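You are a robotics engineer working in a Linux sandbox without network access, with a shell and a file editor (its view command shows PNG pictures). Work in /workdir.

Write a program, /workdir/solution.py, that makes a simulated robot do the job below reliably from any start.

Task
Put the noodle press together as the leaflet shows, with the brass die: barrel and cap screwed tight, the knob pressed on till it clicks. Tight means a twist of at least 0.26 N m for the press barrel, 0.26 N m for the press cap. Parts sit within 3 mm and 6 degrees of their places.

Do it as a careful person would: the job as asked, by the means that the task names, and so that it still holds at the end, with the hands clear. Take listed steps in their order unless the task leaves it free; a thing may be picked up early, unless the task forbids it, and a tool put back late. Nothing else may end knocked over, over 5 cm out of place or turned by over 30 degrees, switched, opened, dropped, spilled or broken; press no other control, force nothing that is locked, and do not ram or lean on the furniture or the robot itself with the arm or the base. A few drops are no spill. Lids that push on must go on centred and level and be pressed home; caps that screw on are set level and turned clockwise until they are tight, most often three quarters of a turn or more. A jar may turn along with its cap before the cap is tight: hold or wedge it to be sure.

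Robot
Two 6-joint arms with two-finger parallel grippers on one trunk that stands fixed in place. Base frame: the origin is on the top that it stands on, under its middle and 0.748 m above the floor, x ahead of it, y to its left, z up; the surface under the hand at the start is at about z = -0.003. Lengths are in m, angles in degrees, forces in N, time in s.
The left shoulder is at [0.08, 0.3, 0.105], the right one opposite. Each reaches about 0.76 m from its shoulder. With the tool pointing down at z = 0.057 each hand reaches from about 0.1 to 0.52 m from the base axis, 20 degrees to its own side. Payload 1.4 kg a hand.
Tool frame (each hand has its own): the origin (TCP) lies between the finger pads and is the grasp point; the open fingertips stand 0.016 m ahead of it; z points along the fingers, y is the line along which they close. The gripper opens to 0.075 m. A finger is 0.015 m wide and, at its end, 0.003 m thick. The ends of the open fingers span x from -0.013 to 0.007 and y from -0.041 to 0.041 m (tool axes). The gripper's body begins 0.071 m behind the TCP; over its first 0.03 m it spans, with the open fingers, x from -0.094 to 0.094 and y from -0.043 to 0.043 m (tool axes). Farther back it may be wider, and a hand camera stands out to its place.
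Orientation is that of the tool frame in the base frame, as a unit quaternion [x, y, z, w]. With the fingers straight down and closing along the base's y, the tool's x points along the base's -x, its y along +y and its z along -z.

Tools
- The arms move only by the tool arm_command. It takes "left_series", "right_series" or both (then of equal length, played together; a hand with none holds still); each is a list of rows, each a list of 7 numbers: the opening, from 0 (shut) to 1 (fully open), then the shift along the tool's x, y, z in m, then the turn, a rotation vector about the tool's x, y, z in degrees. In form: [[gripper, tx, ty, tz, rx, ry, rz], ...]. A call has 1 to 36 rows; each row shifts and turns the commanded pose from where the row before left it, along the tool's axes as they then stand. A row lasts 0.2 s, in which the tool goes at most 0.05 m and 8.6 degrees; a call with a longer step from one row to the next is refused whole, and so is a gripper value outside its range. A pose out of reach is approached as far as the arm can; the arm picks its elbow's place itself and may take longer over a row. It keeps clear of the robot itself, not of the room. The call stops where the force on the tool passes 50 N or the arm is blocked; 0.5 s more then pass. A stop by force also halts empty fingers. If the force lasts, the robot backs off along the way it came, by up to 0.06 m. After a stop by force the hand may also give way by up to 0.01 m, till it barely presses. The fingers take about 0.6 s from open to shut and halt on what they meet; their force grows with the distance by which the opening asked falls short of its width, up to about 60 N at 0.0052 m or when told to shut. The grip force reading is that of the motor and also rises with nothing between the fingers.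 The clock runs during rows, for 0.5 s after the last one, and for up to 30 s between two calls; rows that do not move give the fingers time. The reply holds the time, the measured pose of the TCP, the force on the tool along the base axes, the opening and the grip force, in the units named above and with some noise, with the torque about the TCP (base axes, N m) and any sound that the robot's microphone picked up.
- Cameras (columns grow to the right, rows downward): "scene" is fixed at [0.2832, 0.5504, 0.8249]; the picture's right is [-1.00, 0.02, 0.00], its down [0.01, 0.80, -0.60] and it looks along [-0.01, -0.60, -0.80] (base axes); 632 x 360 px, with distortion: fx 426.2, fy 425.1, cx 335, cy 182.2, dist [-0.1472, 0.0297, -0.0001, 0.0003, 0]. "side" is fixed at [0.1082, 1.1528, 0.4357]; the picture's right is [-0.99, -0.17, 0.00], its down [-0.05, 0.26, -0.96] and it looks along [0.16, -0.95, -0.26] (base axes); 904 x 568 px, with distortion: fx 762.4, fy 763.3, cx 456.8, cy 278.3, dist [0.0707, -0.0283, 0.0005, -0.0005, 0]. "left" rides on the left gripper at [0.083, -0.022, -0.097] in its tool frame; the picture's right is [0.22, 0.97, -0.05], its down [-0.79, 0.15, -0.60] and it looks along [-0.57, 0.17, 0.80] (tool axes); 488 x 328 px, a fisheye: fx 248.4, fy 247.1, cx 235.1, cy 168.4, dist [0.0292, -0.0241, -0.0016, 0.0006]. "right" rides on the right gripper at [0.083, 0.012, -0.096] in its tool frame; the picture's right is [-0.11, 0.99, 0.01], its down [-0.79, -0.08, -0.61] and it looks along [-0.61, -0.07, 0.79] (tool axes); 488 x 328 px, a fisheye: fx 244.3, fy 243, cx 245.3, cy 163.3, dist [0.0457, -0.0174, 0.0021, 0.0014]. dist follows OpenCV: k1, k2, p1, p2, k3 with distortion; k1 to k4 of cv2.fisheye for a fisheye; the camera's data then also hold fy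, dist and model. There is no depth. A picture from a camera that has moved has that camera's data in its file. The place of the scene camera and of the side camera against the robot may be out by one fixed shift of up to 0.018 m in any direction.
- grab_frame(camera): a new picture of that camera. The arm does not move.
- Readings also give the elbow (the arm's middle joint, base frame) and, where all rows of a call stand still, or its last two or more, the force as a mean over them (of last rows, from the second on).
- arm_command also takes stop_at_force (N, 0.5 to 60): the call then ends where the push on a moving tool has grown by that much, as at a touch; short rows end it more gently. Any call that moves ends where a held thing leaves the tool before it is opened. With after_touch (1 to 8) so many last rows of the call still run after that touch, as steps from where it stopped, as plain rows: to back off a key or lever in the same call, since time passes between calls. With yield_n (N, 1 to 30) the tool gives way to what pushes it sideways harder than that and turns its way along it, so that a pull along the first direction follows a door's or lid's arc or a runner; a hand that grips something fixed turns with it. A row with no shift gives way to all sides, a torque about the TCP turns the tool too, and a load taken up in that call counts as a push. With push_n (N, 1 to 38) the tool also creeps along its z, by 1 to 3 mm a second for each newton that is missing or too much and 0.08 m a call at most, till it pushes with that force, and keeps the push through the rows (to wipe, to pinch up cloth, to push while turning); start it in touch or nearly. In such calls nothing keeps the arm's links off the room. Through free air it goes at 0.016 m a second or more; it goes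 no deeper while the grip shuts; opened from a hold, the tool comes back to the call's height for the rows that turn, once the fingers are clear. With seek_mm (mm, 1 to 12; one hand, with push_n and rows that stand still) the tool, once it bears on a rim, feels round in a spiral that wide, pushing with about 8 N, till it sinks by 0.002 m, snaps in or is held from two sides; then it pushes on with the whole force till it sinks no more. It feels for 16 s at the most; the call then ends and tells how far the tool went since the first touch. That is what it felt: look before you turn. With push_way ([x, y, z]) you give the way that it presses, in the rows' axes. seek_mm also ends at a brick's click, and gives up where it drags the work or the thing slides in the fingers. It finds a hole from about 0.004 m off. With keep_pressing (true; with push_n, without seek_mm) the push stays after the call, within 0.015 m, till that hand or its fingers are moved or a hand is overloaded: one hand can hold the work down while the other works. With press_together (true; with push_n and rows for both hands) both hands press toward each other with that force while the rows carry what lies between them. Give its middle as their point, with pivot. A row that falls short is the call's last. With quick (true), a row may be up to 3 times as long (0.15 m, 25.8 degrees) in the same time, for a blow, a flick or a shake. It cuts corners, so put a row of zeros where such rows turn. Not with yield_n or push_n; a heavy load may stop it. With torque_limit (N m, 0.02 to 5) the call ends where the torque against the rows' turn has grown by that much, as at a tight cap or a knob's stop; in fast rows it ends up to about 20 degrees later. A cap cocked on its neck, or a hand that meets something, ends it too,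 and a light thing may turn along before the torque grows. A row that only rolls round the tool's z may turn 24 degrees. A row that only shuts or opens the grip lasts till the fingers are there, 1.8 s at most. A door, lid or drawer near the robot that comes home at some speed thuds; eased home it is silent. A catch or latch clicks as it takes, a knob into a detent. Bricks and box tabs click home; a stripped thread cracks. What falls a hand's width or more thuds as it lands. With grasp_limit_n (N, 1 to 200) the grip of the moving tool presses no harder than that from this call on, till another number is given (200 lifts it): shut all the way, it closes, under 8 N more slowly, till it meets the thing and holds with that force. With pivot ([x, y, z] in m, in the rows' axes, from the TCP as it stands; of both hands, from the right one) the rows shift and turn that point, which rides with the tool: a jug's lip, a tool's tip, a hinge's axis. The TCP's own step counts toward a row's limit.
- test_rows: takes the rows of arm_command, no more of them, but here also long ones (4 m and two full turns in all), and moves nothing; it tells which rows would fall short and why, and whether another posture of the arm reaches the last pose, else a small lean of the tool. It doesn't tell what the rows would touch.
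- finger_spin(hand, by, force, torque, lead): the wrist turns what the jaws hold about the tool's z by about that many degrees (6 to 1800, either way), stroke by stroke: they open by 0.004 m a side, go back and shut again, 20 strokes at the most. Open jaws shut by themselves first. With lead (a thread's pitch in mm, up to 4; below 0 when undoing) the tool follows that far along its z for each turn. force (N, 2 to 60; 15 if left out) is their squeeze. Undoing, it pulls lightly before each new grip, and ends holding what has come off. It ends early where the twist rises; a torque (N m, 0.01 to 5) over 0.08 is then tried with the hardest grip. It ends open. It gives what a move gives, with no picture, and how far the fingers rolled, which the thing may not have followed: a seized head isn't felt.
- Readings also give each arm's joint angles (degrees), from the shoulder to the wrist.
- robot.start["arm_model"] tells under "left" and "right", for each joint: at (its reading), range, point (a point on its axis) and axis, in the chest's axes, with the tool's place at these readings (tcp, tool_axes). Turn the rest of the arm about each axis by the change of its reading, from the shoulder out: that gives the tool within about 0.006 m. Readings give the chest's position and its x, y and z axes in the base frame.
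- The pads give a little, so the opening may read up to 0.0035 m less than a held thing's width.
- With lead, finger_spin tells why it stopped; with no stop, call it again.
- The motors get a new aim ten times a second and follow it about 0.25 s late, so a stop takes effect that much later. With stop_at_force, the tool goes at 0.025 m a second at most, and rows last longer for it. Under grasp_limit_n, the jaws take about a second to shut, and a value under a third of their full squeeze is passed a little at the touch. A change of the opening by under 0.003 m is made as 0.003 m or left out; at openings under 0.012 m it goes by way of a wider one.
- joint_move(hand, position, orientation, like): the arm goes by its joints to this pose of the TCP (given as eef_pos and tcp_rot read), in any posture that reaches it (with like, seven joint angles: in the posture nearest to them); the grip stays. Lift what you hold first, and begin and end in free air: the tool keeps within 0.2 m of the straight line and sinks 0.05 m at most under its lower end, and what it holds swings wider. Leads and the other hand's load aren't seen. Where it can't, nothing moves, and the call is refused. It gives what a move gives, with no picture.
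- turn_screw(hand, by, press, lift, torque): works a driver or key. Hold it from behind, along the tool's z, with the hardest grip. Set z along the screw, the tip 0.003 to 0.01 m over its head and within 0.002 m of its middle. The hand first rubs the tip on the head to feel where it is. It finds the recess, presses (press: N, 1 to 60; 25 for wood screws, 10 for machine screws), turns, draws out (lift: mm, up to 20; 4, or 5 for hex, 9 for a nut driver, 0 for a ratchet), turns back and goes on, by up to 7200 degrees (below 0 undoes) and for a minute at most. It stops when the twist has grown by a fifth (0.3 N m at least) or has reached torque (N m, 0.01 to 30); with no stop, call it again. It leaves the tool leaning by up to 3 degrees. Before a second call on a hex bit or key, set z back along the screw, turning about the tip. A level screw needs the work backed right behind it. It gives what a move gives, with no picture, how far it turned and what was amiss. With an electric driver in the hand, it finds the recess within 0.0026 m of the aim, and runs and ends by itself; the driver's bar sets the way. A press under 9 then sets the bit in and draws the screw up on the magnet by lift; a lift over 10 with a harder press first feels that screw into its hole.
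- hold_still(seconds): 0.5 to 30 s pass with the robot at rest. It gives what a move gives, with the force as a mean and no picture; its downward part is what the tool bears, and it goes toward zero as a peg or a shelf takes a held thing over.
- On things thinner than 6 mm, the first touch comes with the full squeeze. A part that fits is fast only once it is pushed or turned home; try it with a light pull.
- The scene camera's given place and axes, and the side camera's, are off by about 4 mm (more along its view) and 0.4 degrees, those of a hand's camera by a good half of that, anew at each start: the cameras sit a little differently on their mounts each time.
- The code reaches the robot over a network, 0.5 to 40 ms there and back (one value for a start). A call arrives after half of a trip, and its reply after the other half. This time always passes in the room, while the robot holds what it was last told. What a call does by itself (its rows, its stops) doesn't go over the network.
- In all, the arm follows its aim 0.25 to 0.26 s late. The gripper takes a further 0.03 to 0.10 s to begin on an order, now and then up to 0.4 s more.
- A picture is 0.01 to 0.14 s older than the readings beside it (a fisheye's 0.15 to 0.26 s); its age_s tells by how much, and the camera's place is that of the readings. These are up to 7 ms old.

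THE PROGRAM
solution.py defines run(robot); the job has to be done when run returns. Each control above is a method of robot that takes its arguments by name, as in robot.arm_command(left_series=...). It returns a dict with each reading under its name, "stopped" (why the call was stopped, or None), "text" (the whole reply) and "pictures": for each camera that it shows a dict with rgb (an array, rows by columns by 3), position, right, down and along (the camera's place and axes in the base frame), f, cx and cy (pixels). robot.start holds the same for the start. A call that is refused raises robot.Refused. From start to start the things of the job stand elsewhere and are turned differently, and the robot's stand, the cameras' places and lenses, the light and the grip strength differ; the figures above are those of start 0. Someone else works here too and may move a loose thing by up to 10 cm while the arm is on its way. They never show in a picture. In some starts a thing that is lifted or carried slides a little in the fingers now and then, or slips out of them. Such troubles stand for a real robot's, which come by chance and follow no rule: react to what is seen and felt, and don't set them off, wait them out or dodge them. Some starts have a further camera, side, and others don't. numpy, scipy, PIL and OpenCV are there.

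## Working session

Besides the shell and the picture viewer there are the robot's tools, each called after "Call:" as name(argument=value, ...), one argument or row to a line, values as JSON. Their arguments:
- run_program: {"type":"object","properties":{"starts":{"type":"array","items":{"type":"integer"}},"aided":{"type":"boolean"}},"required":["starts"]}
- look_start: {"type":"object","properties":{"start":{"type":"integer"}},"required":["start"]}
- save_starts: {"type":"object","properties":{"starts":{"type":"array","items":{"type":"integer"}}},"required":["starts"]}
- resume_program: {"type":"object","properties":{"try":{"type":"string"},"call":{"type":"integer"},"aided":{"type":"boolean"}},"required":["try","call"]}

Start 0 reads:
time_s: 0.0
left_eef_pos: [0.3993, 0.2963, 0.1302]
left_tcp_rot: [-0.003, 1.0, -0.005, 0.004]
left_force: [-0.2, 0.6, -1.0]
left_moment: [-0.05, 0.01, -0.03]
left_finger_gap: 0.0749
left_grip_force: 0.1
left_joint angles: [0.2, 24.7, 0.0, 73.2, 81.6, 89.4, 0.7]
left_elbow: [0.1901, 0.2989, 0.3449]
right_eef_pos: [0.399, -0.2964, 0.1308]
right_tcp_rot: [0.003, 1.0, 0.003, 0.004]
right_force: [0.3, 0.6, 0.0]
right_moment: [0.01, -0.02, -0.01]
right_finger_gap: 0.0749
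right_grip_force: 0.1
right_joint angles: [0.3, 24.8, 0.0, 73.0, 81.9, 89.6, 0.7]
right_elbow: [0.1911, -0.2989, 0.3451]
chest position: [-0.0, 0.0, 0.105]
chest axes: [[1.0, 0.0, 0.0], [0.0, 1.0, 0.0], [0.0, 0.0, 1.0]]
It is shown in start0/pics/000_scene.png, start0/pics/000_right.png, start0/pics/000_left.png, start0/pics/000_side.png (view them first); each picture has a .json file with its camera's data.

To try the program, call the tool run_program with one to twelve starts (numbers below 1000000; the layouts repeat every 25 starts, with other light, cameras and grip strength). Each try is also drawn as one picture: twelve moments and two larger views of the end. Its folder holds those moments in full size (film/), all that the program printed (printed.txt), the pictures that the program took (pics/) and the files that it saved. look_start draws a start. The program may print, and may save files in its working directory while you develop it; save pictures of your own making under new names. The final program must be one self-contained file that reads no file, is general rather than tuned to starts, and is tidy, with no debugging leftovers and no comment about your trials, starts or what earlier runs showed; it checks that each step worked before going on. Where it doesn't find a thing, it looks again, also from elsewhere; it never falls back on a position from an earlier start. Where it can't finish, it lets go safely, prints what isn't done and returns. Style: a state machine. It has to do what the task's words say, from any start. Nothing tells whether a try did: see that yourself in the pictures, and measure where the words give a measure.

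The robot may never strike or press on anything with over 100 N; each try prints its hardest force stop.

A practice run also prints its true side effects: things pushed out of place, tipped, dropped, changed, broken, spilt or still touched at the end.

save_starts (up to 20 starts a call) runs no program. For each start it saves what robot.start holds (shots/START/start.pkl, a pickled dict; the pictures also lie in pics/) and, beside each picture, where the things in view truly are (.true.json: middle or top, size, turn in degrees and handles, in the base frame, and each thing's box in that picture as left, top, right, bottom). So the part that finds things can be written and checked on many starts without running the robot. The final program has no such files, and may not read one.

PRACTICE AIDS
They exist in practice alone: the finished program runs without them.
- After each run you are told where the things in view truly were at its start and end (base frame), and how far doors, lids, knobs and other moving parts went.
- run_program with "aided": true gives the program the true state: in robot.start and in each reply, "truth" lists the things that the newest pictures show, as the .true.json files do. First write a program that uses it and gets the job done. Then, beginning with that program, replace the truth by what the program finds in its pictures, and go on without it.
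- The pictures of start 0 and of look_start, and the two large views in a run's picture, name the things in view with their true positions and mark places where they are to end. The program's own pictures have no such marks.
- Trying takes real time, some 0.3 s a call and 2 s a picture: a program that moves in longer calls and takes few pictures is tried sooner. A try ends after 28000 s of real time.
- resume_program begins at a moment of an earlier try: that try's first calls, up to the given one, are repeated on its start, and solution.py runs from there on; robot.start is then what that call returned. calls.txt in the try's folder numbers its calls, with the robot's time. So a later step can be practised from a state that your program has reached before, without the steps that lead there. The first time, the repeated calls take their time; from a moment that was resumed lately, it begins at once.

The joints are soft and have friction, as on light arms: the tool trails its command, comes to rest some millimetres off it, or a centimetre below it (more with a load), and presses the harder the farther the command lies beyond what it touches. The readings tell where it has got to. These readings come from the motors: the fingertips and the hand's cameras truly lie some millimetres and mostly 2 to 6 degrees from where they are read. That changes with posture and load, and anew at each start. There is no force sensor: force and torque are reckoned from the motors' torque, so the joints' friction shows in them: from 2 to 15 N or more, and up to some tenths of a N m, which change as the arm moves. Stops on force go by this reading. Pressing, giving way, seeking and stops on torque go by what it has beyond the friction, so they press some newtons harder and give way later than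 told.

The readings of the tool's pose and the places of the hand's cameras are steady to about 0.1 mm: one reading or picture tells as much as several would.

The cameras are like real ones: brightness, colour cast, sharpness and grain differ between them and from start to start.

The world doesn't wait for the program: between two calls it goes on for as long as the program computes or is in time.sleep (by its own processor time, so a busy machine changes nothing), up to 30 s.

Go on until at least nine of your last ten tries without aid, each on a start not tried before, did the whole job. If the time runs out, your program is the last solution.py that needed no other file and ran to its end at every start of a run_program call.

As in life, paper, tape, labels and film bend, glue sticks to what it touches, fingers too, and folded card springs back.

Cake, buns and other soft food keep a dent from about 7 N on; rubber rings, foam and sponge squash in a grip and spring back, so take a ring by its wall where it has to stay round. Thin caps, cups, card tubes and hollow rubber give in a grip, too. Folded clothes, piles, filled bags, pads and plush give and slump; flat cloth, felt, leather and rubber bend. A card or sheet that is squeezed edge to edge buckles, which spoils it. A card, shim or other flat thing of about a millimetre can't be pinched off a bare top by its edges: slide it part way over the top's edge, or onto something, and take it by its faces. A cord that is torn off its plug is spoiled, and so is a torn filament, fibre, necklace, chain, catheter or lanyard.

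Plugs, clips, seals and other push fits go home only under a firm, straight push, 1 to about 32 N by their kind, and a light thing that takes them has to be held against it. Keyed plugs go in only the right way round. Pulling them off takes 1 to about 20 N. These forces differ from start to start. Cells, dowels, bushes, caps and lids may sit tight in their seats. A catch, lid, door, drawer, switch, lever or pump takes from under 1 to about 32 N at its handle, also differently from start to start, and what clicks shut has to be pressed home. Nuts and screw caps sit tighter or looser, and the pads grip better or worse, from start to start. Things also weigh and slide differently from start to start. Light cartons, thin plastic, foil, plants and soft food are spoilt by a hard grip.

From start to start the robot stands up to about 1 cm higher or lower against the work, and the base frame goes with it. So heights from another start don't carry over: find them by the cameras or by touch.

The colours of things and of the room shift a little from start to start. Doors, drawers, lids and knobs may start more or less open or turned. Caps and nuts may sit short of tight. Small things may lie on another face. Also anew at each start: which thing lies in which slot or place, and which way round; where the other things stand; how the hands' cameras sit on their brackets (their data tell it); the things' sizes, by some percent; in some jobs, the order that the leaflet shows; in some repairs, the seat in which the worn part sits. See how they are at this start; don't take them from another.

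```bash
cd /workdir; ls -laR . | head -50; for f in start0/pics/*.json; do echo $f; cat $f; echo; done; nproc; free -g
```

```text
.:
total 16
drwxr-xr-x  4 agent agent 4096 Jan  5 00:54 .
drwxr-xr-x 22 root  root  4096 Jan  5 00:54 ..
drwxr-xr-x  2 agent agent 4096 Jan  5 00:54 pics
drwxr-xr-x  3 agent agent 4096 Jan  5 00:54 start0

./pics:
total 8
drwxr-xr-x 2 agent agent 4096 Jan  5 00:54 .
drwxr-xr-x 4 agent agent 4096 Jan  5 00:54 ..

./start0:
total 12
drwxr-xr-x 3 agent agent 4096 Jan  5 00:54 .
drwxr-xr-x 4 agent agent 4096 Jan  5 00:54 ..
drwxr-xr-x 2 agent agent 4096 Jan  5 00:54 pics

./start0/pics:
total 1456
drwxr-xr-x 2 agent agent   4096 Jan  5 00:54 .
drwxr-xr-x 3 agent agent   4096 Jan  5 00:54 ..
-rw-r--r-- 1 agent agent    273 Jan  1  1970 000_left.json
-rw-r--r-- 1 agent agent 214837 Jan  1  1970 000_left.png
-rw-r--r-- 1 agent agent    275 Jan  1  1970 000_right.json
-rw-r--r-- 1 agent agent 209927 Jan  1  1970 000_right.png
-rw-r--r-- 1 agent agent    276 Jan  1  1970 000_scene.json
-rw-r--r-- 1 agent agent 360565 Jan  1  1970 000_scene.png
-rw-r--r-- 1 agent agent    277 Jan  1  1970 000_side.json
-rw-r--r-- 1 agent agent 667697 Jan  1  1970 000_side.png
start0/pics/000_left.json
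{"position": [0.3156, 0.2748, 0.2259], "right": [-0.2316, 0.9722, 0.035], "down": [0.7816, 0.1645, 0.6017], "along": [0.5793, 0.1667, -0.7979], "f": 248.4, "cx": 235.1, "cy": 168.4, "fy": 247.1, "dist": [0.0292, -0.0241, -0.0016, 0.0006], "model": "fisheye", "age_s": 0.23}
start0/pics/000_right.json
{"position": [0.3151, -0.2828, 0.2264], "right": [0.1127, 0.9937, 0.0011], "down": [0.7809, -0.0892, 0.6182], "along": [0.6143, -0.0688, -0.786], "f": 244.3, "cx": 245.3, "cy": 163.3, "fy": 243.0, "dist": [0.0457, -0.0174, 0.0021, 0.0014], "model": "fisheye", "age_s": 0.182}
start0/pics/000_scene.json
{"position": [0.2832, 0.5504, 0.8249], "right": [-0.9999, 0.0156, 0.0], "down": [0.0125, 0.8002, -0.5997], "along": [-0.0094, -0.5996, -0.8003], "f": 426.2, "cx": 335.0, "cy": 182.2, "fy": 425.1, "dist": [-0.1472, 0.0297, -0.0001, 0.0003, 0], "model": "radial", "age_s": 0.11}
start0/pics/000_side.json
{"position": [0.1082, 1.1528, 0.4357], "right": [-0.9854, -0.1705, 0.0], "down": [-0.0451, 0.261, -0.9643], "along": [0.1644, -0.9502, -0.2649], "f": 762.4, "cx": 456.8, "cy": 278.3, "fy": 763.3, "dist": [0.0707, -0.0283, 0.0005, -0.0005, 0], "model": "radial", "age_s": 0.059}
2
               total        used        free      shared  buff/cache   available
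Mem:               3           0           3           0           0           3
Swap:              0           0           0
```

View /workdir/start0/pics/000_scene.png

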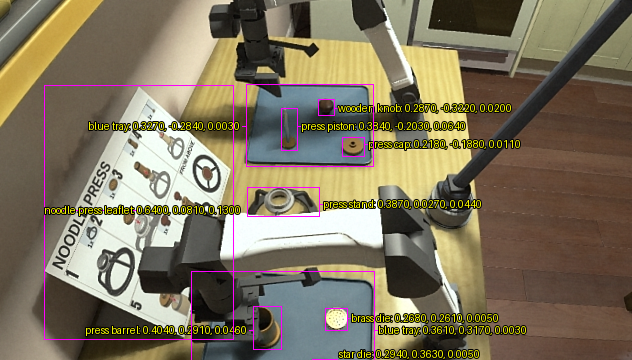

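View /workdir/start0/pics/000_right.png

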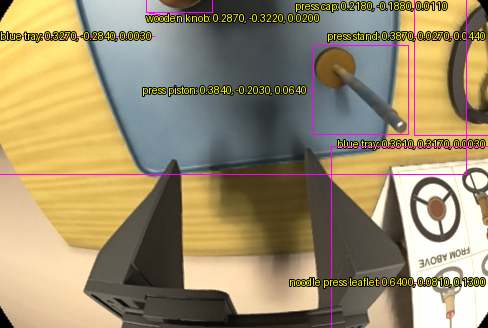

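View /workdir/start0/pics/000_left.png

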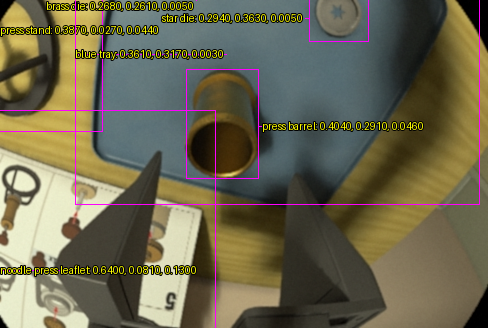

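View /workdir/start0/pics/000_side.png

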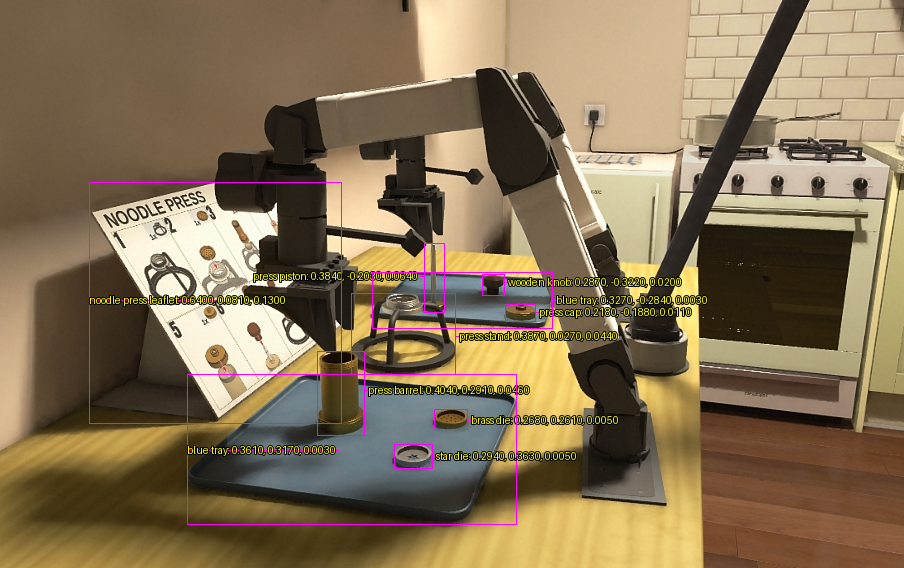

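Call:
save_starts(
  starts=[0,1,2,3,4,5,6,7,8,9,10,11,12,13,14,15,16,17,18,19],
)

```text
shots/0: start.pkl, pics/000_scene.true.json, pics/000_right.true.json, pics/000_left.true.json, pics/000_side.true.json
shots/1: start.pkl, pics/000_scene.true.json, pics/000_right.true.json, pics/000_left.true.json, pics/000_side.true.json
shots/2: start.pkl, pics/000_scene.true.json, pics/000_right.true.json, pics/000_left.true.json, pics/000_side.true.json
shots/3: start.pkl, pics/000_scene.true.json, pics/000_right.true.json, pics/000_left.true.json, pics/000_side.true.json
shots/4: start.pkl, pics/000_scene.true.json, pics/000_right.true.json, pics/000_left.true.json, pics/000_side.true.json
shots/5: start.pkl, pics/000_scene.true.json, pics/000_right.true.json, pics/000_left.true.json, pics/000_side.true.json
shots/6: start.pkl, pics/000_scene.true.json, pics/000_right.true.json, pics/000_left.true.json, pics/000_side.true.json
shots/7: start.pkl, pics/000_scene.true.json, pics/000_right.true.json, pics/000_left.true.json, pics/000_side.true.json
shots/8: start.pkl, pics/000_scene.true.json, pics/000_right.true.json, pics/000_left.true.json, pics/000_side.true.json
shots/9: start.pkl, pics/000_scene.true.json, pics/000_right.true.json, pics/000_left.true.json, pics/000_side.true.json
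shots/10: start.pkl, pics/000_scene.true.json, pics/000_right.true.json, pics/000_left.true.json, pics/000_side.true.json
shots/11: start.pkl, pics/000_scene.true.json, pics/000_right.true.json, pics/000_left.true.json, pics/000_side.true.json
shots/12: start.pkl, pics/000_scene.true.json, pics/000_right.true.json, pics/000_left.true.json, pics/000_side.true.json
shots/13: start.pkl, pics/000_scene.true.json, pics/000_right.true.json, pics/000_left.true.json, pics/000_side.true.json
shots/14: start.pkl, pics/000_scene.true.json, pics/000_right.true.json, pics/000_left.true.json, pics/000_side.true.json
shots/15: start.pkl, pics/000_scene.true.json, pics/000_right.true.json, pics/000_left.true.json, pics/000_side.true.json
shots/16: start.pkl, pics/000_scene.true.json, pics/000_right.true.json, pics/000_left.true.json, pics/000_side.true.json
shots/17: start.pkl, pics/000_scene.true.json, pics/000_right.true.json, pics/000_left.true.json, pics/000_side.true.json
shots/18: start.pkl, pics/000_scene.true.json, pics/000_right.true.json, pics/000_left.true.json, pics/000_side.true.json
shots/19: start.pkl, pics/000_scene.true.json, pics/000_right.true.json, pics/000_left.true.json, pics/000_side.true.json
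```

Call:
look_start(
  start=1,
)

```text
time_s: 0.0
left_eef_pos: [0.3995, 0.2963, 0.1301]
left_tcp_rot: [-0.003, 1.0, -0.004, 0.004]
left_force: [-1.4, 0.4, -1.2]
left_moment: [-0.02, -0.01, -0.01]
left_finger_gap: 0.075
left_grip_force: 0.0
left_joint angles: [0.3, 24.8, 0.0, 73.1, 81.7, 89.5, 0.6]
left_elbow: [0.1909, 0.299, 0.3449]
right_eef_pos: [0.3993, -0.2967, 0.1306]
right_tcp_rot: [0.004, 1.0, 0.004, 0.003]
right_force: [-0.7, 1.0, 0.3]
right_moment: [-0.02, 0.05, -0.02]
right_finger_gap: 0.075
right_grip_force: 0.0
right_joint angles: [0.2, 24.9, 0.0, 72.8, 81.9, 89.5, 0.7]
right_elbow: [0.191, -0.299, 0.345]
chest position: [-0.0, -0.0001, 0.1051]
chest axes: [[1.0, 0.0, 0.0], [0.0, 1.0, 0.0], [0.0, 0.0, 1.0]]
pictures: runs/002_start1/pics/000_scene.png, runs/002_start1/pics/000_right.png, runs/002_start1/pics/000_left.png, runs/002_start1/pics/000_side.png
```

Call:
save_starts(
  starts=[20,21,22,23,24,25,26,27,28,29,30,31,32,33,34,35,36,37,38,39],
)

```text
shots/20: start.pkl, pics/000_scene.true.json, pics/000_right.true.json, pics/000_left.true.json, pics/000_side.true.json
shots/21: start.pkl, pics/000_scene.true.json, pics/000_right.true.json, pics/000_left.true.json, pics/000_side.true.json
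shots/22: start.pkl, pics/000_scene.true.json, pics/000_right.true.json, pics/000_left.true.json, pics/000_side.true.json
shots/23: start.pkl, pics/000_scene.true.json, pics/000_right.true.json, pics/000_left.true.json, pics/000_side.true.json
shots/24: start.pkl, pics/000_scene.true.json, pics/000_right.true.json, pics/000_left.true.json, pics/000_side.true.json
shots/25: start.pkl, pics/000_scene.true.json, pics/000_right.true.json, pics/000_left.true.json, pics/000_side.true.json
shots/26: start.pkl, pics/000_scene.true.json, pics/000_right.true.json, pics/000_left.true.json, pics/000_side.true.json
shots/27: start.pkl, pics/000_scene.true.json, pics/000_right.true.json, pics/000_left.true.json, pics/000_side.true.json
shots/28: start.pkl, pics/000_scene.true.json, pics/000_right.true.json, pics/000_left.true.json, pics/000_side.true.json
shots/29: start.pkl, pics/000_scene.true.json, pics/000_right.true.json, pics/000_left.true.json, pics/000_side.true.json
shots/30: start.pkl, pics/000_scene.true.json, pics/000_right.true.json, pics/000_left.true.json, pics/000_side.true.json
shots/31: start.pkl, pics/000_scene.true.json, pics/000_right.true.json, pics/000_left.true.json, pics/000_side.true.json
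shots/32: start.pkl, pics/000_scene.true.json, pics/000_right.true.json, pics/000_left.true.json, pics/000_side.true.json
shots/33: start.pkl, pics/000_scene.true.json, pics/000_right.true.json, pics/000_left.true.json, pics/000_side.true.json
shots/34: start.pkl, pics/000_scene.true.json, pics/000_right.true.json, pics/000_left.true.json, pics/000_side.true.json
shots/35: start.pkl, pics/000_scene.true.json, pics/000_right.true.json, pics/000_left.true.json, pics/000_side.true.json
shots/36: start.pkl, pics/000_scene.true.json, pics/000_right.true.json, pics/000_left.true.json, pics/000_side.true.json
shots/37: start.pkl, pics/000_scene.true.json, pics/000_right.true.json, pics/000_left.true.json, pics/000_side.true.json
shots/38: start.pkl, pics/000_scene.true.json, pics/000_right.true.json, pics/000_left.true.json, pics/000_side.true.json
shots/39: start.pkl, pics/000_scene.true.json, pics/000_right.true.json, pics/000_left.true.json, pics/000_side.true.json
```

```bash
cd /workdir; ls shots/0 shots/0/pics; cat shots/0/pics/000_scene.true.json; python3 -c "
import pickle
s=pickle.load(open('shots/0/start.pkl','rb'))
for k,v in s.items():
    if k=='pictures':
        for c,p in v.items(): print(c,{a:(b if a!='rgb' else b.shape) for a,b in p.items()})
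    else: print(k,v)
"; python3 -V; pip list 2>/dev/null
```

```text
shots/0:
pics
start.pkl

shots/0/pics:
000_left.json
000_left.png
000_left.true.json
000_right.json
000_right.png
000_right.true.json
000_scene.json
000_scene.png
000_scene.true.json
000_side.json
000_side.png
000_side.true.json
{"time_s": 0.0, "things": [{"name": "press stand", "centre": [0.387, 0.027, 0.044], "size": [0.166, 0.164, 0.094], "yaw": -3.0, "tilt": 0, "foot_top_z": [-0.003, 0.092], "box": [247, 187, 319, 216]}, {"name": "brass die", "centre": [0.268, 0.261, 0.005], "size": [0.042, 0.042, 0.008], "yaw": -5.0, "tilt": 0, "foot_top_z": [0.001, 0.009], "box": [325, 308, 347, 330]}, {"name": "press piston", "centre": [0.384, -0.203, 0.064], "size": [0.039, 0.039, 0.126], "yaw": 63.0, "tilt": 0, "foot_top_z": [0.001, 0.127], "box": [281, 108, 297, 150]}, {"name": "press barrel", "centre": [0.404, 0.291, 0.046], "size": [0.057, 0.055, 0.091], "yaw": -70.0, "tilt": 0, "foot_top_z": [0.001, 0.092], "box": [253, 306, 281, 349]}, {"name": "press cap", "centre": [0.218, -0.188, 0.011], "size": [0.055, 0.053, 0.02], "yaw": 75.0, "tilt": 0, "foot_top_z": [0.001, 0.021], "box": [342, 137, 364, 156]}, {"name": "wooden knob", "centre": [0.287, -0.322, 0.02], "size": [0.043, 0.043, 0.037], "yaw": 139.0, "tilt": 0, "foot_top_z": [0.001, 0.038], "box": [318, 99, 334, 115]}, {"name": "blue tray", "centre": [0.361, 0.317, 0.003], "size": [0.3, 0.32, 0.012], "yaw": -95.0, "tilt": 0, "foot_top_z": [-0.003, 0.009], "box": [191, 271, 374, 390]}, {"name": "blue tray", "centre": [0.327, -0.284, 0.003], "size": [0.3, 0.32, 0.012], "yaw": -92.0, "tilt": 0, "foot_top_z": [-0.003, 0.009], "box": [246, 84, 373, 166]}, {"name": "star die", "centre": [0.294, 0.363, 0.005], "size": [0.042, 0.042, 0.008], "yaw": 175.0, "tilt":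 0, "foot_top_z": [0.001, 0.009], "box": [312, 359, 335, 384]}, {"name": "noodle press leaflet", "centre": [0.64, 0.081, 0.13], "size": [0.42, 0.193, 0.265], "yaw": -96.0, "tilt": 0, "foot_top_z": [-0.003, 0.262], "box": [44, 85, 233, 339]}]}stopped None
text time_s: 0.0
left_eef_pos: [0.3993, 0.2963, 0.1302]
left_tcp_rot: [-0.003, 1.0, -0.005, 0.004]
left_force: [-0.2, 0.6, -1.0]
left_moment: [-0.05, 0.01, -0.03]
left_finger_gap: 0.0749
left_grip_force: 0.1
left_joint angles: [0.2, 24.7, 0.0, 73.2, 81.6, 89.4, 0.7]
left_elbow: [0.1901, 0.2989, 0.3449]
right_eef_pos: [0.399, -0.2964, 0.1308]
right_tcp_rot: [0.003, 1.0, 0.003, 0.004]
right_force: [0.3, 0.6, 0.0]
right_moment: [0.01, -0.02, -0.01]
right_finger_gap: 0.0749
right_grip_force: 0.1
right_joint angles: [0.3, 24.8, 0.0, 73.0, 81.9, 89.6, 0.7]
right_elbow: [0.1911, -0.2989, 0.3451]
chest position: [-0.0, 0.0, 0.105]
chest axes: [[1.0, 0.0, 0.0], [0.0, 1.0, 0.0], [0.0, 0.0, 1.0]]
time_s 0.0
left_eef_pos [0.3993, 0.2963, 0.1302]
left_tcp_rot [-0.003, 1.0, -0.005, 0.004]
left_force [-0.2, 0.6, -1.0]
left_moment [-0.05, 0.01, -0.03]
left_finger_gap 0.0749
left_grip_force 0.1
left_joint angles [0.2, 24.7, 0.0, 73.2, 81.6, 89.4, 0.7]
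left_elbow [0.1901, 0.2989, 0.3449]
right_eef_pos [0.399, -0.2964, 0.1308]
right_tcp_rot [0.003, 1.0, 0.003, 0.004]
right_force [0.3, 0.6, 0.0]
right_moment [0.01, -0.02, -0.01]
right_finger_gap 0.0749
right_grip_force 0.1
right_joint angles [0.3, 24.8, 0.0, 73.0, 81.9, 89.6, 0.7]
right_elbow [0.1911, -0.2989, 0.3451]
chest position [-0.0, 0.0, 0.105]
chest axes [[1.0, 0.0, 0.0], [0.0, 1.0, 0.0], [0.0, 0.0, 1.0]]
scene {'position': array([0.2832, 0.5504, 0.8249]), 'right': array([-0.9999,  0.0156,  0.    ]), 'down': array([ 0.0125,  0.8002, -0.5997]), 'along': array([-0.0094, -0.5996, -0.8003]), 'f': 426.2, 'cx': 335.0, 'cy': 182.2, 'fy': 425.1, 'dist': array([-1.472e-01,  2.970e-02, -1.000e-04,  3.000e-04,  0.000e+00]), 'model': 'radial', 'age_s': 0.11, 'rgb': (360, 632, 3)}
right {'position': array([ 0.3151, -0.2828,  0.2264]), 'right': array([0.1127, 0.9937, 0.0011]), 'down': array([ 0.7809, -0.0892,  0.6182]), 'along': array([ 0.6143, -0.0688, -0.786 ]), 'f': 244.3, 'cx': 245.3, 'cy': 163.3, 'fy': 243.0, 'dist': array([ 0.0457, -0.0174,  0.0021,  0.0014]), 'model': 'fisheye', 'age_s': 0.182, 'rgb': (328, 488, 3)}
left {'position': array([0.3156, 0.2748, 0.2259]), 'right': array([-0.2316,  0.9722,  0.035 ]), 'down': array([0.7816, 0.1645, 0.6017]), 'along': array([ 0.5793,  0.1667, -0.7979]), 'f': 248.4, 'cx': 235.1, 'cy': 168.4, 'fy': 247.1, 'dist': array([ 0.0292, -0.0241, -0.0016,  0.0006]), 'model': 'fisheye', 'age_s': 0.23, 'rgb': (328, 488, 3)}
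side {'position': array([0.1082, 1.1528, 0.4357]), 'right': array([-0.9854, -0.1705,  0.    ]), 'down': array([-0.0451,  0.261 , -0.9643]), 'along': array([ 0.1644, -0.9502, -0.2649]), 'f': 762.4, 'cx': 456.8, 'cy': 278.3, 'fy': 763.3, 'dist': array([ 0.0707, -0.0283,  0.0005, -0.0005,  0.    ]), 'model': 'radial', 'age_s': 0.059, 'rgb': (568, 904, 3)}
arm_model {'left': {'at': [0.25, 24.71, 0.0, 73.17, 81.62, 89.42, 0.67], 'range': [[-148.0, 173.0], [-88.0, 118.0], [0.0, 0.0], [2.0, 175.0], [-88.0, 88.0], [2.0, 178.0], [-118.0, 118.0]], 'point': [[0.06, 0.3, -0.0409], [0.08, 0.2999, 0.0], [0.08, 0.2999, 0.0], [0.1903, 0.2994, 0.2399], [0.4413, 0.2983, 0.2657], [0.4814, 0.2982, 0.1921], [0.4422, 0.298, 0.1564]], 'axis': [[0.0, 0.0, -1.0], [0.0043, 1.0, 0.0], [0.0, 0.0, 0.0], [0.0043, 1.0, 0.0], [0.0043, 1.0, 0.0], [1.0, -0.0043, 0.0088], [-0.0088, 0.0102, 0.9999]], 'slides': [False, False, False, False, False, False, False], 'tcp': [0.3994, 0.2963, 0.0251], 'tool_axes': [[-0.9999, -0.0074, -0.0087], [-0.0073, 0.9999, -0.0103], [0.0088, -0.0102, -0.9999]]}, 'right': {'at': [0.29, 24.77, 0.0, 72.96, 81.9, 89.56, 0.65], 'range': [[-148.0, 173.0], [-88.0, 118.0], [0.0, 0.0], [2.0, 175.0], [-88.0, 88.0], [2.0, 178.0], [-118.0, 118.0]], 'point': [[0.06, -0.3, -0.0409], [0.08, -0.2999, 0.0], [0.08, -0.2999, 0.0], [0.1906, -0.2993, 0.2398], [0.4414, -0.298, 0.2663], [0.4814, -0.2979, 0.1925], [0.4421, -0.2978, 0.157]], 'axis': [[0.0, 0.0, 1.0], [-0.0051, 1.0, 0.0], [0.0, 0.0, 0.0], [-0.0051, 1.0, 0.0], [-0.0051, 1.0, 0.0], [-1.0, -0.0051, -0.0065], [0.0065, 0.0077, -1.0]], 'slides': [False, False, False, False, False, False, False], 'tcp': [0.399, -0.2965, 0.0257], 'tool_axes': [[-1.0, 0.0063, -0.0064], [0.0062, 1.0, 0.0077], [0.0065, 0.0077, -1.0]]}}
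Python 3.13.15
```

```bash
cd /workdir; python3 -c "
import numpy,scipy,cv2,PIL
print(numpy.__version__,scipy.__version__,cv2.__version__,PIL.__version__)
"; python3 -c "import matplotlib; print(matplotlib.__version__)"; python3 -c "import torch"; which gcc g++; cat > tools_truth.py <<'E'
import json,glob,pickle
def truth(s):
    d={}
    for f in sorted(glob.glob(f'shots/{s}/pics/*.true.json')):
        for t in json.load(open(f))['things']:
            n=t['name']
            if 'tray' in n: n+= '_L' if t['centre'][1]>0 else '_R'
            d[n]=t
    return d
if __name__=='__main__':
  for s in range(40):
    d=truth(s)
    st=pickle.load(open(f'shots/{s}/start.pkl','rb'))
    print('==',s,list(st['pictures']),st['pictures']['scene']['position'],st['pictures']['scene']['along'],st['pictures']['scene']['rgb'].shape,st['left_eef_pos'])
    for n,t in sorted(d.items()): print('   ',n,t['centre'],t['size'],t['yaw'],t['tilt'],t['foot_top_z'],{k:v for k,v in t.items() if k not in ('name','centre','size','yaw','tilt','foot_top_z','box')})
E
python3 tools_truth.py | head -150
```

```text
2.3.5 1.16.1 4.12.0 12.3.0
== 0 ['scene', 'right', 'left', 'side'] [0.2832 0.5504 0.8249] [-0.0094 -0.5996 -0.8003] (360, 632, 3) [0.3993, 0.2963, 0.1302]
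    blue tray_L [0.361, 0.317, 0.003] [0.3, 0.32, 0.012] -95.0 0 [-0.003, 0.009] {}
    blue tray_R [0.327, -0.284, 0.003] [0.3, 0.32, 0.012] -92.0 0 [-0.003, 0.009] {}
    brass die [0.268, 0.261, 0.005] [0.042, 0.042, 0.008] -5.0 0 [0.001, 0.009] {}
    noodle press leaflet [0.64, 0.081, 0.13] [0.42, 0.193, 0.265] -96.0 0 [-0.003, 0.262] {}
    press barrel [0.404, 0.291, 0.046] [0.057, 0.055, 0.091] -70.0 0 [0.001, 0.092] {}
    press cap [0.218, -0.188, 0.011] [0.055, 0.053, 0.02] 75.0 0 [0.001, 0.021] {}
    press piston [0.384, -0.203, 0.064] [0.039, 0.039, 0.126] 63.0 0 [0.001, 0.127] {}
    press stand [0.387, 0.027, 0.044] [0.166, 0.164, 0.094] -3.0 0 [-0.003, 0.092] {}
    star die [0.294, 0.363, 0.005] [0.042, 0.042, 0.008] 175.0 0 [0.001, 0.009] {}
    wooden knob [0.287, -0.322, 0.02] [0.043, 0.043, 0.037] 139.0 0 [0.001, 0.038] {}
== 1 ['scene', 'right', 'left', 'side'] [-0.104  -0.3145  0.9346] [ 0.3101  0.5502 -0.7753] (360, 632, 3) [0.3995, 0.2963, 0.1301]
    blue tray_L [0.267, 0.041, 0.001] [0.3, 0.32, 0.012] -90.0 0 [-0.005, 0.007] {}
    brass die [0.102, 0.607, 0.003] [0.045, 0.045, 0.008] -102.0 0 [-0.001, 0.007] {}
    noodle press leaflet [0.511, 0.393, 0.127] [0.42, 0.193, 0.265] -81.0 0 [-0.005, 0.26] {}
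    press barrel [0.23, 0.653, 0.046] [0.059, 0.058, 0.095] -175.0 0 [-0.001, 0.094] {}
    press cap [0.265, 0.075, 0.009] [0.057, 0.056, 0.021] 155.0 0 [-0.001, 0.02] {}
    press piston [0.34, 0.071, 0.065] [0.041, 0.041, 0.132] -12.0 0 [-0.001, 0.13] {}
    press stand [0.278, 0.363, 0.044] [0.174, 0.172, 0.099] -136.0 0 [-0.005, 0.094] {}
    wooden knob [0.182, 0.109, 0.018] [0.046, 0.046, 0.039] -172.0 0 [-0.001, 0.037] {}
== 2 ['scene', 'right', 'left', 'side'] [-0.0451  0.448   0.8451] [ 0.2418 -0.6811 -0.6911] (360, 632, 3) [0.3989, 0.2967, 0.1302]
    blue tray_L [0.305, 0.069, 0.005] [0.3, 0.32, 0.012] -105.0 0 [-0.001, 0.011] {}
    blue tray_R [0.254, -0.543, 0.005] [0.3, 0.32, 0.012] -98.0 0 [-0.001, 0.011] {}
    brass die [0.211, 0.011, 0.007] [0.042, 0.042, 0.008] -149.0 0 [0.003, 0.011] {}
    noodle press leaflet [0.561, -0.333, 0.132] [0.42, 0.193, 0.265] -99.0 0 [-0.001, 0.264] {}
    press barrel [0.336, 0.014, 0.048] [0.056, 0.055, 0.09] 92.0 0 [0.003, 0.093] {}
    press cap [0.194, -0.445, 0.013] [0.055, 0.053, 0.02] 54.0 0 [0.003, 0.023] {}
    press piston [0.326, -0.514, 0.066] [0.039, 0.039, 0.125] -89.0 0 [0.003, 0.128] {}
    press stand [0.354, -0.299, 0.046] [0.166, 0.164, 0.094] 145.0 0 [-0.001, 0.093] {}
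    star die [0.247, 0.126, 0.007] [0.042, 0.042, 0.008] 165.0 0 [0.003, 0.011] {}
    wooden knob [0.209, -0.624, 0.021] [0.043, 0.043, 0.037] 153.0 0 [0.003, 0.04] {}
== 3 ['scene', 'right', 'left', 'side'] [-0.519  -0.9209  1.1784] [ 0.5133  0.5568 -0.6531] (360, 632, 3) [0.3993, 0.2961, 0.1301]
    blue tray_L [0.34, 0.405, 0.004] [0.3, 0.32, 0.012] -101.0 0 [-0.002, 0.01] {}
    blue tray_R [0.307, -0.249, 0.004] [0.3, 0.32, 0.012] -89.0 0 [-0.002, 0.01] {}
    brass die [0.253, 0.327, 0.006] [0.045, 0.045, 0.008] 132.0 0 [0.002, 0.01] {}
    noodle press leaflet [0.638, 0.023, 0.131] [0.42, 0.193, 0.265] -92.0 0 [-0.002, 0.264] {}
    press barrel [0.387, 0.372, 0.05] [0.06, 0.058, 0.096] -115.0 0 [0.002, 0.098] {}
    press cap [0.208, -0.157, 0.013] [0.058, 0.056, 0.021] 145.0 0 [0.002, 0.023] {}
    press piston [0.371, -0.205, 0.069] [0.041, 0.041, 0.133] 10.0 0 [0.002, 0.135] {}
    press stand [0.364, 0.054, 0.048] [0.175, 0.173, 0.1] -44.0 0 [-0.002, 0.098] {}
    star die [0.279, 0.458, 0.006] [0.045, 0.045, 0.008] 169.0 0 [0.002, 0.01] {}
    wooden knob [0.232, -0.274, 0.022] [0.046, 0.046, 0.039] -125.0 0 [0.002, 0.041] {}
== 4 ['scene', 'right', 'left', 'side'] [ 0.3937 -0.4592  0.8389] [-0.1307  0.5009 -0.8556] (360, 632, 3) [0.399, 0.2964, 0.132]
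    blue tray_L [0.277, 0.436, -0.001] [0.3, 0.32, 0.012] -82.0 0 [-0.007, 0.005] {}
    blue tray_R [0.389, -0.161, -0.001] [0.3, 0.32, 0.012] -80.0 0 [-0.007, 0.005] {}
    brass die [0.223, 0.334, 0.001] [0.043, 0.043, 0.008] -108.0 0 [-0.003, 0.005] {}
    noodle press leaflet [0.605, 0.176, 0.125] [0.42, 0.193, 0.265] -80.0 0 [-0.007, 0.258] {}
    press barrel [0.328, 0.389, 0.043] [0.058, 0.057, 0.093] 3.0 0 [-0.003, 0.09] {}
    press cap [0.302, -0.085, 0.007] [0.056, 0.055, 0.02] 107.0 0 [-0.003, 0.017] {}
    press piston [0.433, -0.076, 0.061] [0.04, 0.04, 0.129] -137.0 0 [-0.003, 0.125] {}
    press stand [0.394, 0.096, 0.041] [0.17, 0.168, 0.097] 3.0 0 [-0.007, 0.089] {}
    star die [0.202, 0.465, 0.001] [0.043, 0.043, 0.008] -172.0 0 [-0.003, 0.005] {}
    wooden knob [0.346, -0.252, 0.016] [0.044, 0.044, 0.038] -94.0 0 [-0.003, 0.035] {}
== 5 ['scene', 'right', 'left', 'side'] [-0.2374 -0.5268  1.102 ] [ 0.4578  0.4152 -0.7861] (360, 632, 3) [0.3998, 0.2962, 0.1313]
    blue tray_L [0.324, 0.38, 0.003] [0.3, 0.32, 0.012] -91.0 0 [-0.003, 0.009] {}
    blue tray_R [0.313, -0.225, 0.003] [0.3, 0.32, 0.012] -93.0 0 [-0.003, 0.009] {}
    brass die [0.25, 0.311, 0.005] [0.042, 0.042, 0.008] -169.0 0 [0.001, 0.009] {}
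    noodle press leaflet [0.637, 0.05, 0.13] [0.42, 0.193, 0.265] -94.0 0 [-0.003, 0.263] {}
    press barrel [0.367, 0.359, 0.046] [0.056, 0.055, 0.09] 6.0 0 [0.001, 0.091] {}
    press cap [0.202, -0.157, 0.011] [0.054, 0.053, 0.02] 67.0 0 [0.001, 0.021] {}
    press piston [0.36, -0.181, 0.064] [0.039, 0.039, 0.125] -137.0 0 [0.001, 0.126] {}
    press stand [0.411, 0.09, 0.044] [0.165, 0.163, 0.094] 85.0 0 [-0.003, 0.091] {}
    star die [0.255, 0.422, 0.005] [0.042, 0.042, 0.008] 179.0 0 [0.001, 0.009] {}
    wooden knob [0.303, -0.297, 0.02] [0.043, 0.043, 0.037] 46.0 0 [0.001, 0.038] {}
== 6 ['scene', 'right', 'left', 'side'] [-0.0364  0.8841  0.6947] [ 0.2637 -0.6862 -0.678 ] (360, 632, 3) [0.3992, 0.2959, 0.135]
    blue tray_L [0.219, 0.588, 0.003] [0.3, 0.32, 0.012] -91.0 0 [-0.003, 0.009] {}
    brass die [0.152, 0.498, 0.005] [0.042, 0.042, 0.007] -75.0 0 [0.001, 0.008] {}
    noodle press leaflet [0.525, 0.338, 0.13] [0.42, 0.193, 0.265] -84.0 0 [-0.003, 0.262] {}
    press barrel [0.261, 0.568, 0.046] [0.056, 0.054, 0.089] -35.0 0 [0.001, 0.09] {}
    press cap [0.181, 0.106, 0.011] [0.054, 0.053, 0.02] -89.0 0 [0.001, 0.02] {}
    press piston [0.338, 0.071, 0.063] [0.039, 0.039, 0.124] -161.0 0 [0.001, 0.125] {}
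    press stand [0.299, 0.289, 0.043] [0.164, 0.162, 0.093] -167.0 0 [-0.003, 0.09] {}
    star die [0.149, 0.629, 0.005] [0.042, 0.042, 0.007] 179.0 0 [0.001, 0.008] {}
    wooden knob [0.25, 0.082, 0.019] [0.043, 0.043, 0.036] 154.0 0 [0.001, 0.037] {}
== 7 ['scene', 'right', 'left', 'side'] [-0.0871 -0.3001  0.8491] [ 0.43    0.3839 -0.8172] (360, 632, 3) [0.3996, 0.2962, 0.1329]
    blue tray_L [0.3, 0.443, 0.001] [0.3, 0.32, 0.012] -84.0 0 [-0.005, 0.007] {}
    blue tray_R [0.325, -0.211, 0.001] [0.3, 0.32, 0.012] -95.0 0 [-0.005, 0.007] {}
    brass die [0.267, 0.37, 0.003] [0.045, 0.045, 0.008] -95.0 0 [-0.001, 0.007] {}
    noodle press leaflet [0.607, 0.116, 0.128] [0.42, 0.193, 0.265] -89.0 0 [-0.005, 0.26] {}
    press barrel [0.366, 0.421, 0.046] [0.059, 0.058, 0.095] 151.0 0 [-0.001, 0.094] {}
    press cap [0.325, -0.133, 0.009] [0.057, 0.056, 0.021] 105.0 0 [-0.001, 0.02] {}
    press piston [0.402, -0.181, 0.065] [0.041, 0.041, 0.132] 72.0 0 [-0.001, 0.131] {}
    press stand [0.333, 0.165, 0.044] [0.174, 0.172, 0.099] -87.0 0 [-0.005, 0.094] {}
    star die [0.227, 0.476, 0.003] [0.045, 0.045, 0.008] -174.0 0 [-0.001, 0.007] {}
    wooden knob [0.239, -0.213, 0.018] [0.046, 0.046, 0.039] 47.0 0 [-0.001, 0.038] {}
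== 8 ['scene', 'right', 'left', 'side'] [-0.2265 -0.2305  0.9278] [ 0.4618  0.3462 -0.8167] (360, 632, 3) [0.1886, 0.5242, 0.1296]
    blue tray_L [0.393, 0.601, -0.002] [0.3, 0.32, 0.012] -106.0 0 [-0.008, 0.004] {}
    blue tray_R [0.251, -0.046, -0.002] [0.3, 0.32, 0.012] -109.0 0 [-0.008, 0.004] {}
    brass die [0.329, 0.529, 0.0] [0.044, 0.044, 0.008] -123.0 0 [-0.004, 0.004] {}
    press barrel [0.427, 0.561, 0.043] [0.058, 0.057, 0.093] -44.0 0 [-0.004, 0.09] {}
    press cap [0.125, -0.096, 0.007] [0.056, 0.055, 0.02] -135.0 0 [-0.004, 0.017] {}
    press piston [0.33, -0.037, 0.061] [0.041, 0.041, 0.13] -85.0 0 [-0.004, 0.126] {}
    press stand [0.354, 0.289, 0.041] [0.171, 0.169, 0.097] -90.0 0 [-0.008, 0.09] {}
    star die [0.337, 0.659, 0.0] [0.044, 0.044, 0.008] 164.0 0 [-0.004, 0.004] {}
    wooden knob [0.241, 0.025, 0.015] [0.045, 0.045, 0.038] 162.0 0 [-0.004, 0.034] {}
== 9 ['scene', 'right', 'left', 'side'] [-0.2054 -0.1754  0.8551] [ 0.5815  0.3853 -0.7165] (360, 632, 3) [0.1908, 0.5229, 0.1242]
    blue tray_L [0.438, 0.537, 0.003] [0.3, 0.32, 0.012] -104.0 0 [-0.003, 0.009] {}
    blue tray_R [0.323, -0.018, 0.003] [0.3, 0.32, 0.012] -96.0 0 [-0.003, 0.009] {}
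    brass die [0.387, 0.48, 0.005] [0.045, 0.045, 0.008] -19.0 0 [0.001, 0.009] {}
    press barrel [0.484, 0.499, 0.049] [0.059, 0.058, 0.095] -103.0 0 [0.001, 0.096] {}
    press cap [0.274, 0.059, 0.012] [0.057, 0.056, 0.021] 19.0 0 [0.001, 0.022] {}
    press piston [0.401, 0.061, 0.067] [0.041, 0.041, 0.132] 101.0 0 [0.001, 0.133] {}
    press stand [0.434, 0.226, 0.047] [0.174, 0.172, 0.099] -30.0 0 [-0.003, 0.096] {}
    star die [0.379, 0.593, 0.005] [0.045, 0.045, 0.008] 166.0 0 [0.001, 0.009] {}
    wooden knob [0.337, -0.055, 0.02] [0.045, 0.045, 0.039] -137.0 0 [0.001, 0.04] {}
== 10 ['scene', 'right', 'left', 'side'] [0.3356 0.8109 0.7742] [ 0.0883 -0.6682 -0.7387] (360, 632, 3) [0.225, 0.5026, 0.1301]
    blue tray_L [0.44, 0.514, 0.001] [0.3, 0.32, 0.012] -106.0 0 [-0.005, 0.007] {}
    blue tray_R [0.296, -0.1, 0.001] [0.3, 0.32, 0.012] -109.0 0 [-0.005, 0.007] {}
    brass die [0.356, 0.474, 0.003] [0.043, 0.043, 0.008] -2.0 0 [-0.001, 0.007] {}
    press barrel [0.497, 0.469, 0.045] [0.057, 0.056, 0.092] 146.0 0 [-0.001, 0.091] {}
    press cap [0.222, -0.046, 0.009] [0.056, 0.054, 0.02] 107.0 0 [-0.001, 0.019] {}
    press piston [0.361, -0.061, 0.063] [0.04, 0.04, 0.127] -135.0 0 [-0.001, 0.127] {}
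    press stand [0.425, 0.195, 0.043] [0.169, 0.167, 0.096] -14.0 0 [-0.005, 0.091] {}
    star die [0.384, 0.572, 0.003] [0.043, 0.043, 0.008] 164.0 0 [-0.001, 0.007] {}
    wooden knob [0.218, 0.043, 0.018] [0.044, 0.044, 0.037] 130.0 0 [-0.001, 0.037] {}
== 11 ['scene', 'right', 'left', 'side'] [0.1731 0.4787 0.8361] [ 0.0972 -0.5032 -0.8587] (360, 632, 3) [0.3993, 0.2963, 0.1301]
    blue tray_L [0.311, 0.365, -0.002] [0.3, 0.32, 0.012] -85.0 0 [-0.008, 0.004] {}
    blue tray_R [0.332, -0.198, -0.002] [0.3, 0.32, 0.012] -88.0 0 [-0.008, 0.004] {}
    brass die [0.245, 0.308, 0.0] [0.044, 0.044, 0.008] -123.0 0 [-0.004, 0.004] {}
    noodle press leaflet [0.602, 0.091, 0.124] [0.42, 0.193, 0.265] -90.0 0 [-0.008, 0.257] {}
    press barrel [0.364, 0.31, 0.043] [0.059, 0.057, 0.094] 21.0 0 [-0.004, 0.089] {}
    press cap [0.299, -0.182, 0.006] [0.057, 0.055, 0.02] 150.0 0 [-0.004, 0.016] {}
    press piston [0.402, -0.126, 0.061] [0.041, 0.041, 0.13] -40.0 0 [-0.004, 0.126] {}
    press stand [0.344, 0.086, 0.041] [0.172, 0.17, 0.098] 159.0 0 [-0.008, 0.089] {}
    star die [0.238, 0.399, 0.0] [0.044, 0.044, 0.008] -175.0 0 [-0.004, 0.004] {}
    wooden knob [0.301, -0.284, 0.015] [0.045, 0.045, 0.038] 25.0 0 [-0.004, 0.034] {}
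== 12 ['scene', 'right', 'left', 'side'] [0.0987 0.7034 0.8761] [ 0.2952 -0.4906 -0.8199] (360, 632, 3) [0.2088, 0.5135, 0.1298]
    blue tray_L [0.462, 0.578, 0.0] [0.3, 0.32, 0.012] -103.0 0 [-0.006, 0.006] {}
    blue tray_R [0.331, -0.053, 0.0] [0.3, 0.32, 0.012] -102.0 0 [-0.006, 0.006] {}
    brass die [0.388, 0.551, 0.002] [0.043, 0.043, 0.008] -94.0 0 [-0.002, 0.006] {}
    press barrel [0.514, 0.543, 0.044] [0.058, 0.056, 0.093] 136.0 0 [-0.002, 0.091] {}
    press cap [0.334, 0.055, 0.008] [0.056, 0.055, 0.02] -13.0 0 [-0.002, 0.018] {}
    press piston [0.409, -0.029, 0.062] [0.04, 0.04, 0.128] 103.0 0 [-0.002, 0.126] {}
    press stand [0.458, 0.22, 0.042] [0.17, 0.168, 0.096] 78.0 0 [-0.006, 0.091] {}
    star die [0.403, 0.633, 0.002] [0.043, 0.043, 0.008] 167.0 0 [-0.002, 0.006] {}
    wooden knob [0.239, -0.029, 0.017] [0.044, 0.044, 0.038] -74.0 0 [-0.002, 0.036] {}
== 13 ['scene', 'right', 'left', 'side'] [ 0.0717 -1.05    1.2874] [ 0.1497  0.6714 -0.7258] (360, 632, 3) [0.3998, 0.2964, 0.1267]
    blue tray_L [0.289, 0.386, 0.005] [0.3, 0.32, 0.012] -93.0 0 [-0.001, 0.011] {}
    blue tray_R [0.322, -0.217, 0.005] [0.3, 0.32, 0.012] -93.0 0 [-0.001, 0.011] {}
    brass die [0.212, 0.323, 0.007] [0.044, 0.044, 0.008] 33.0 0 [0.003, 0.01] {}
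    noodle press leaflet [0.606, 0.099, 0.131] [0.42, 0.193, 0.265] -87.0 0 [-0.001, 0.264] {}
    press barrel [0.362, 0.345, 0.049] [0.058, 0.057, 0.093] -81.0 0 [0.003, 0.096] {}
    press cap [0.338, -0.107, 0.013] [0.056, 0.055, 0.02] 118.0 0 [0.003, 0.023] {}
    press piston [0.387, -0.175, 0.067] [0.04, 0.04, 0.129] 94.0 0 [0.003, 0.132] {}
    press stand [0.359, 0.097, 0.047] [0.171, 0.169, 0.097] 109.0 0 [-0.001, 0.096] {}
    star die [0.221, 0.429, 0.007] [0.044, 0.044, 0.008] 177.0 0 [0.003, 0.01] {}
    wooden knob [0.222, -0.182, 0.022] [0.045, 0.045, 0.038] -87.0 0 [0.003, 0.041] {}
== 14 ['scene', 'right', 'left', 'side'] [-0.0619  0.489   0.7141] [ 0.3963 -0.5989 -0.6959] (360, 632, 3) [0.3993, 0.2966, 0.1237]
    blue tray_L [0.316, 0.333, 0.002] [0.3, 0.32, 0.012] -99.0 0 [-0.004, 0.008] {}
    blue tray_R [0.309, -0.294, 0.002] [0.3, 0.32, 0.012] -91.0 0 [-0.004, 0.008] {}Traceback (most recent call last):
  File "<string>", line 1, in <module>
    import matplotlib; print(matplotlib.__version__)
    ^^^^^^^^^^^^^^^^^
ModuleNotFoundError: No module named 'matplotlib'
Traceback (most recent call last):
  File "<string>", line 1, in <module>
    import torch
ModuleNotFoundError: No module named 'torch'
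which: no gcc in (/usr/local/sbin:/usr/local/bin:/usr/sbin:/usr/bin:/sbin:/bin)
which: no g++ in (/usr/local/sbin:/usr/local/bin:/usr/sbin:/usr/bin:/sbin:/bin)
Traceback (most recent call last):
  File "/workdir/tools_truth.py", line 15, in <module>
    for n,t in sorted(d.items()): print('   ',n,t['centre'],t['size'],t['yaw'],t['tilt'],t['foot_top_z'],{k:v for k,v in t.items() if k not in ('name','centre','size','yaw','tilt','foot_top_z','box')})
                                  ~~~~~^^^^^^^^^^^^^^^^^^^^^^^^^^^^^^^^^^^^^^^^^^^^^^^^^^^^^^^^^^^^^^^^^^^^^^^^^^^^^^^^^^^^^^^^^^^^^^^^^^^^^^^^^^^^^^^^^^^^^^^^^^^^^^^^^^^^^^^^^^^^^^^^^^^^^^^^^^^^^^^^^^
BrokenPipeError: [Errno 32] Broken pipe
```

```bash
cd /workdir; python3 -c "
from PIL import Image
W,H=632,360
im=Image.new('RGB',(W*3,H*4))
for i in range(12):
    im.paste(Image.open(f'shots/{i}/pics/000_scene.png'),((i%3)*W,(i//3)*H))
im.save('/tmp/m.png')
"
```

```text
(no output)
```

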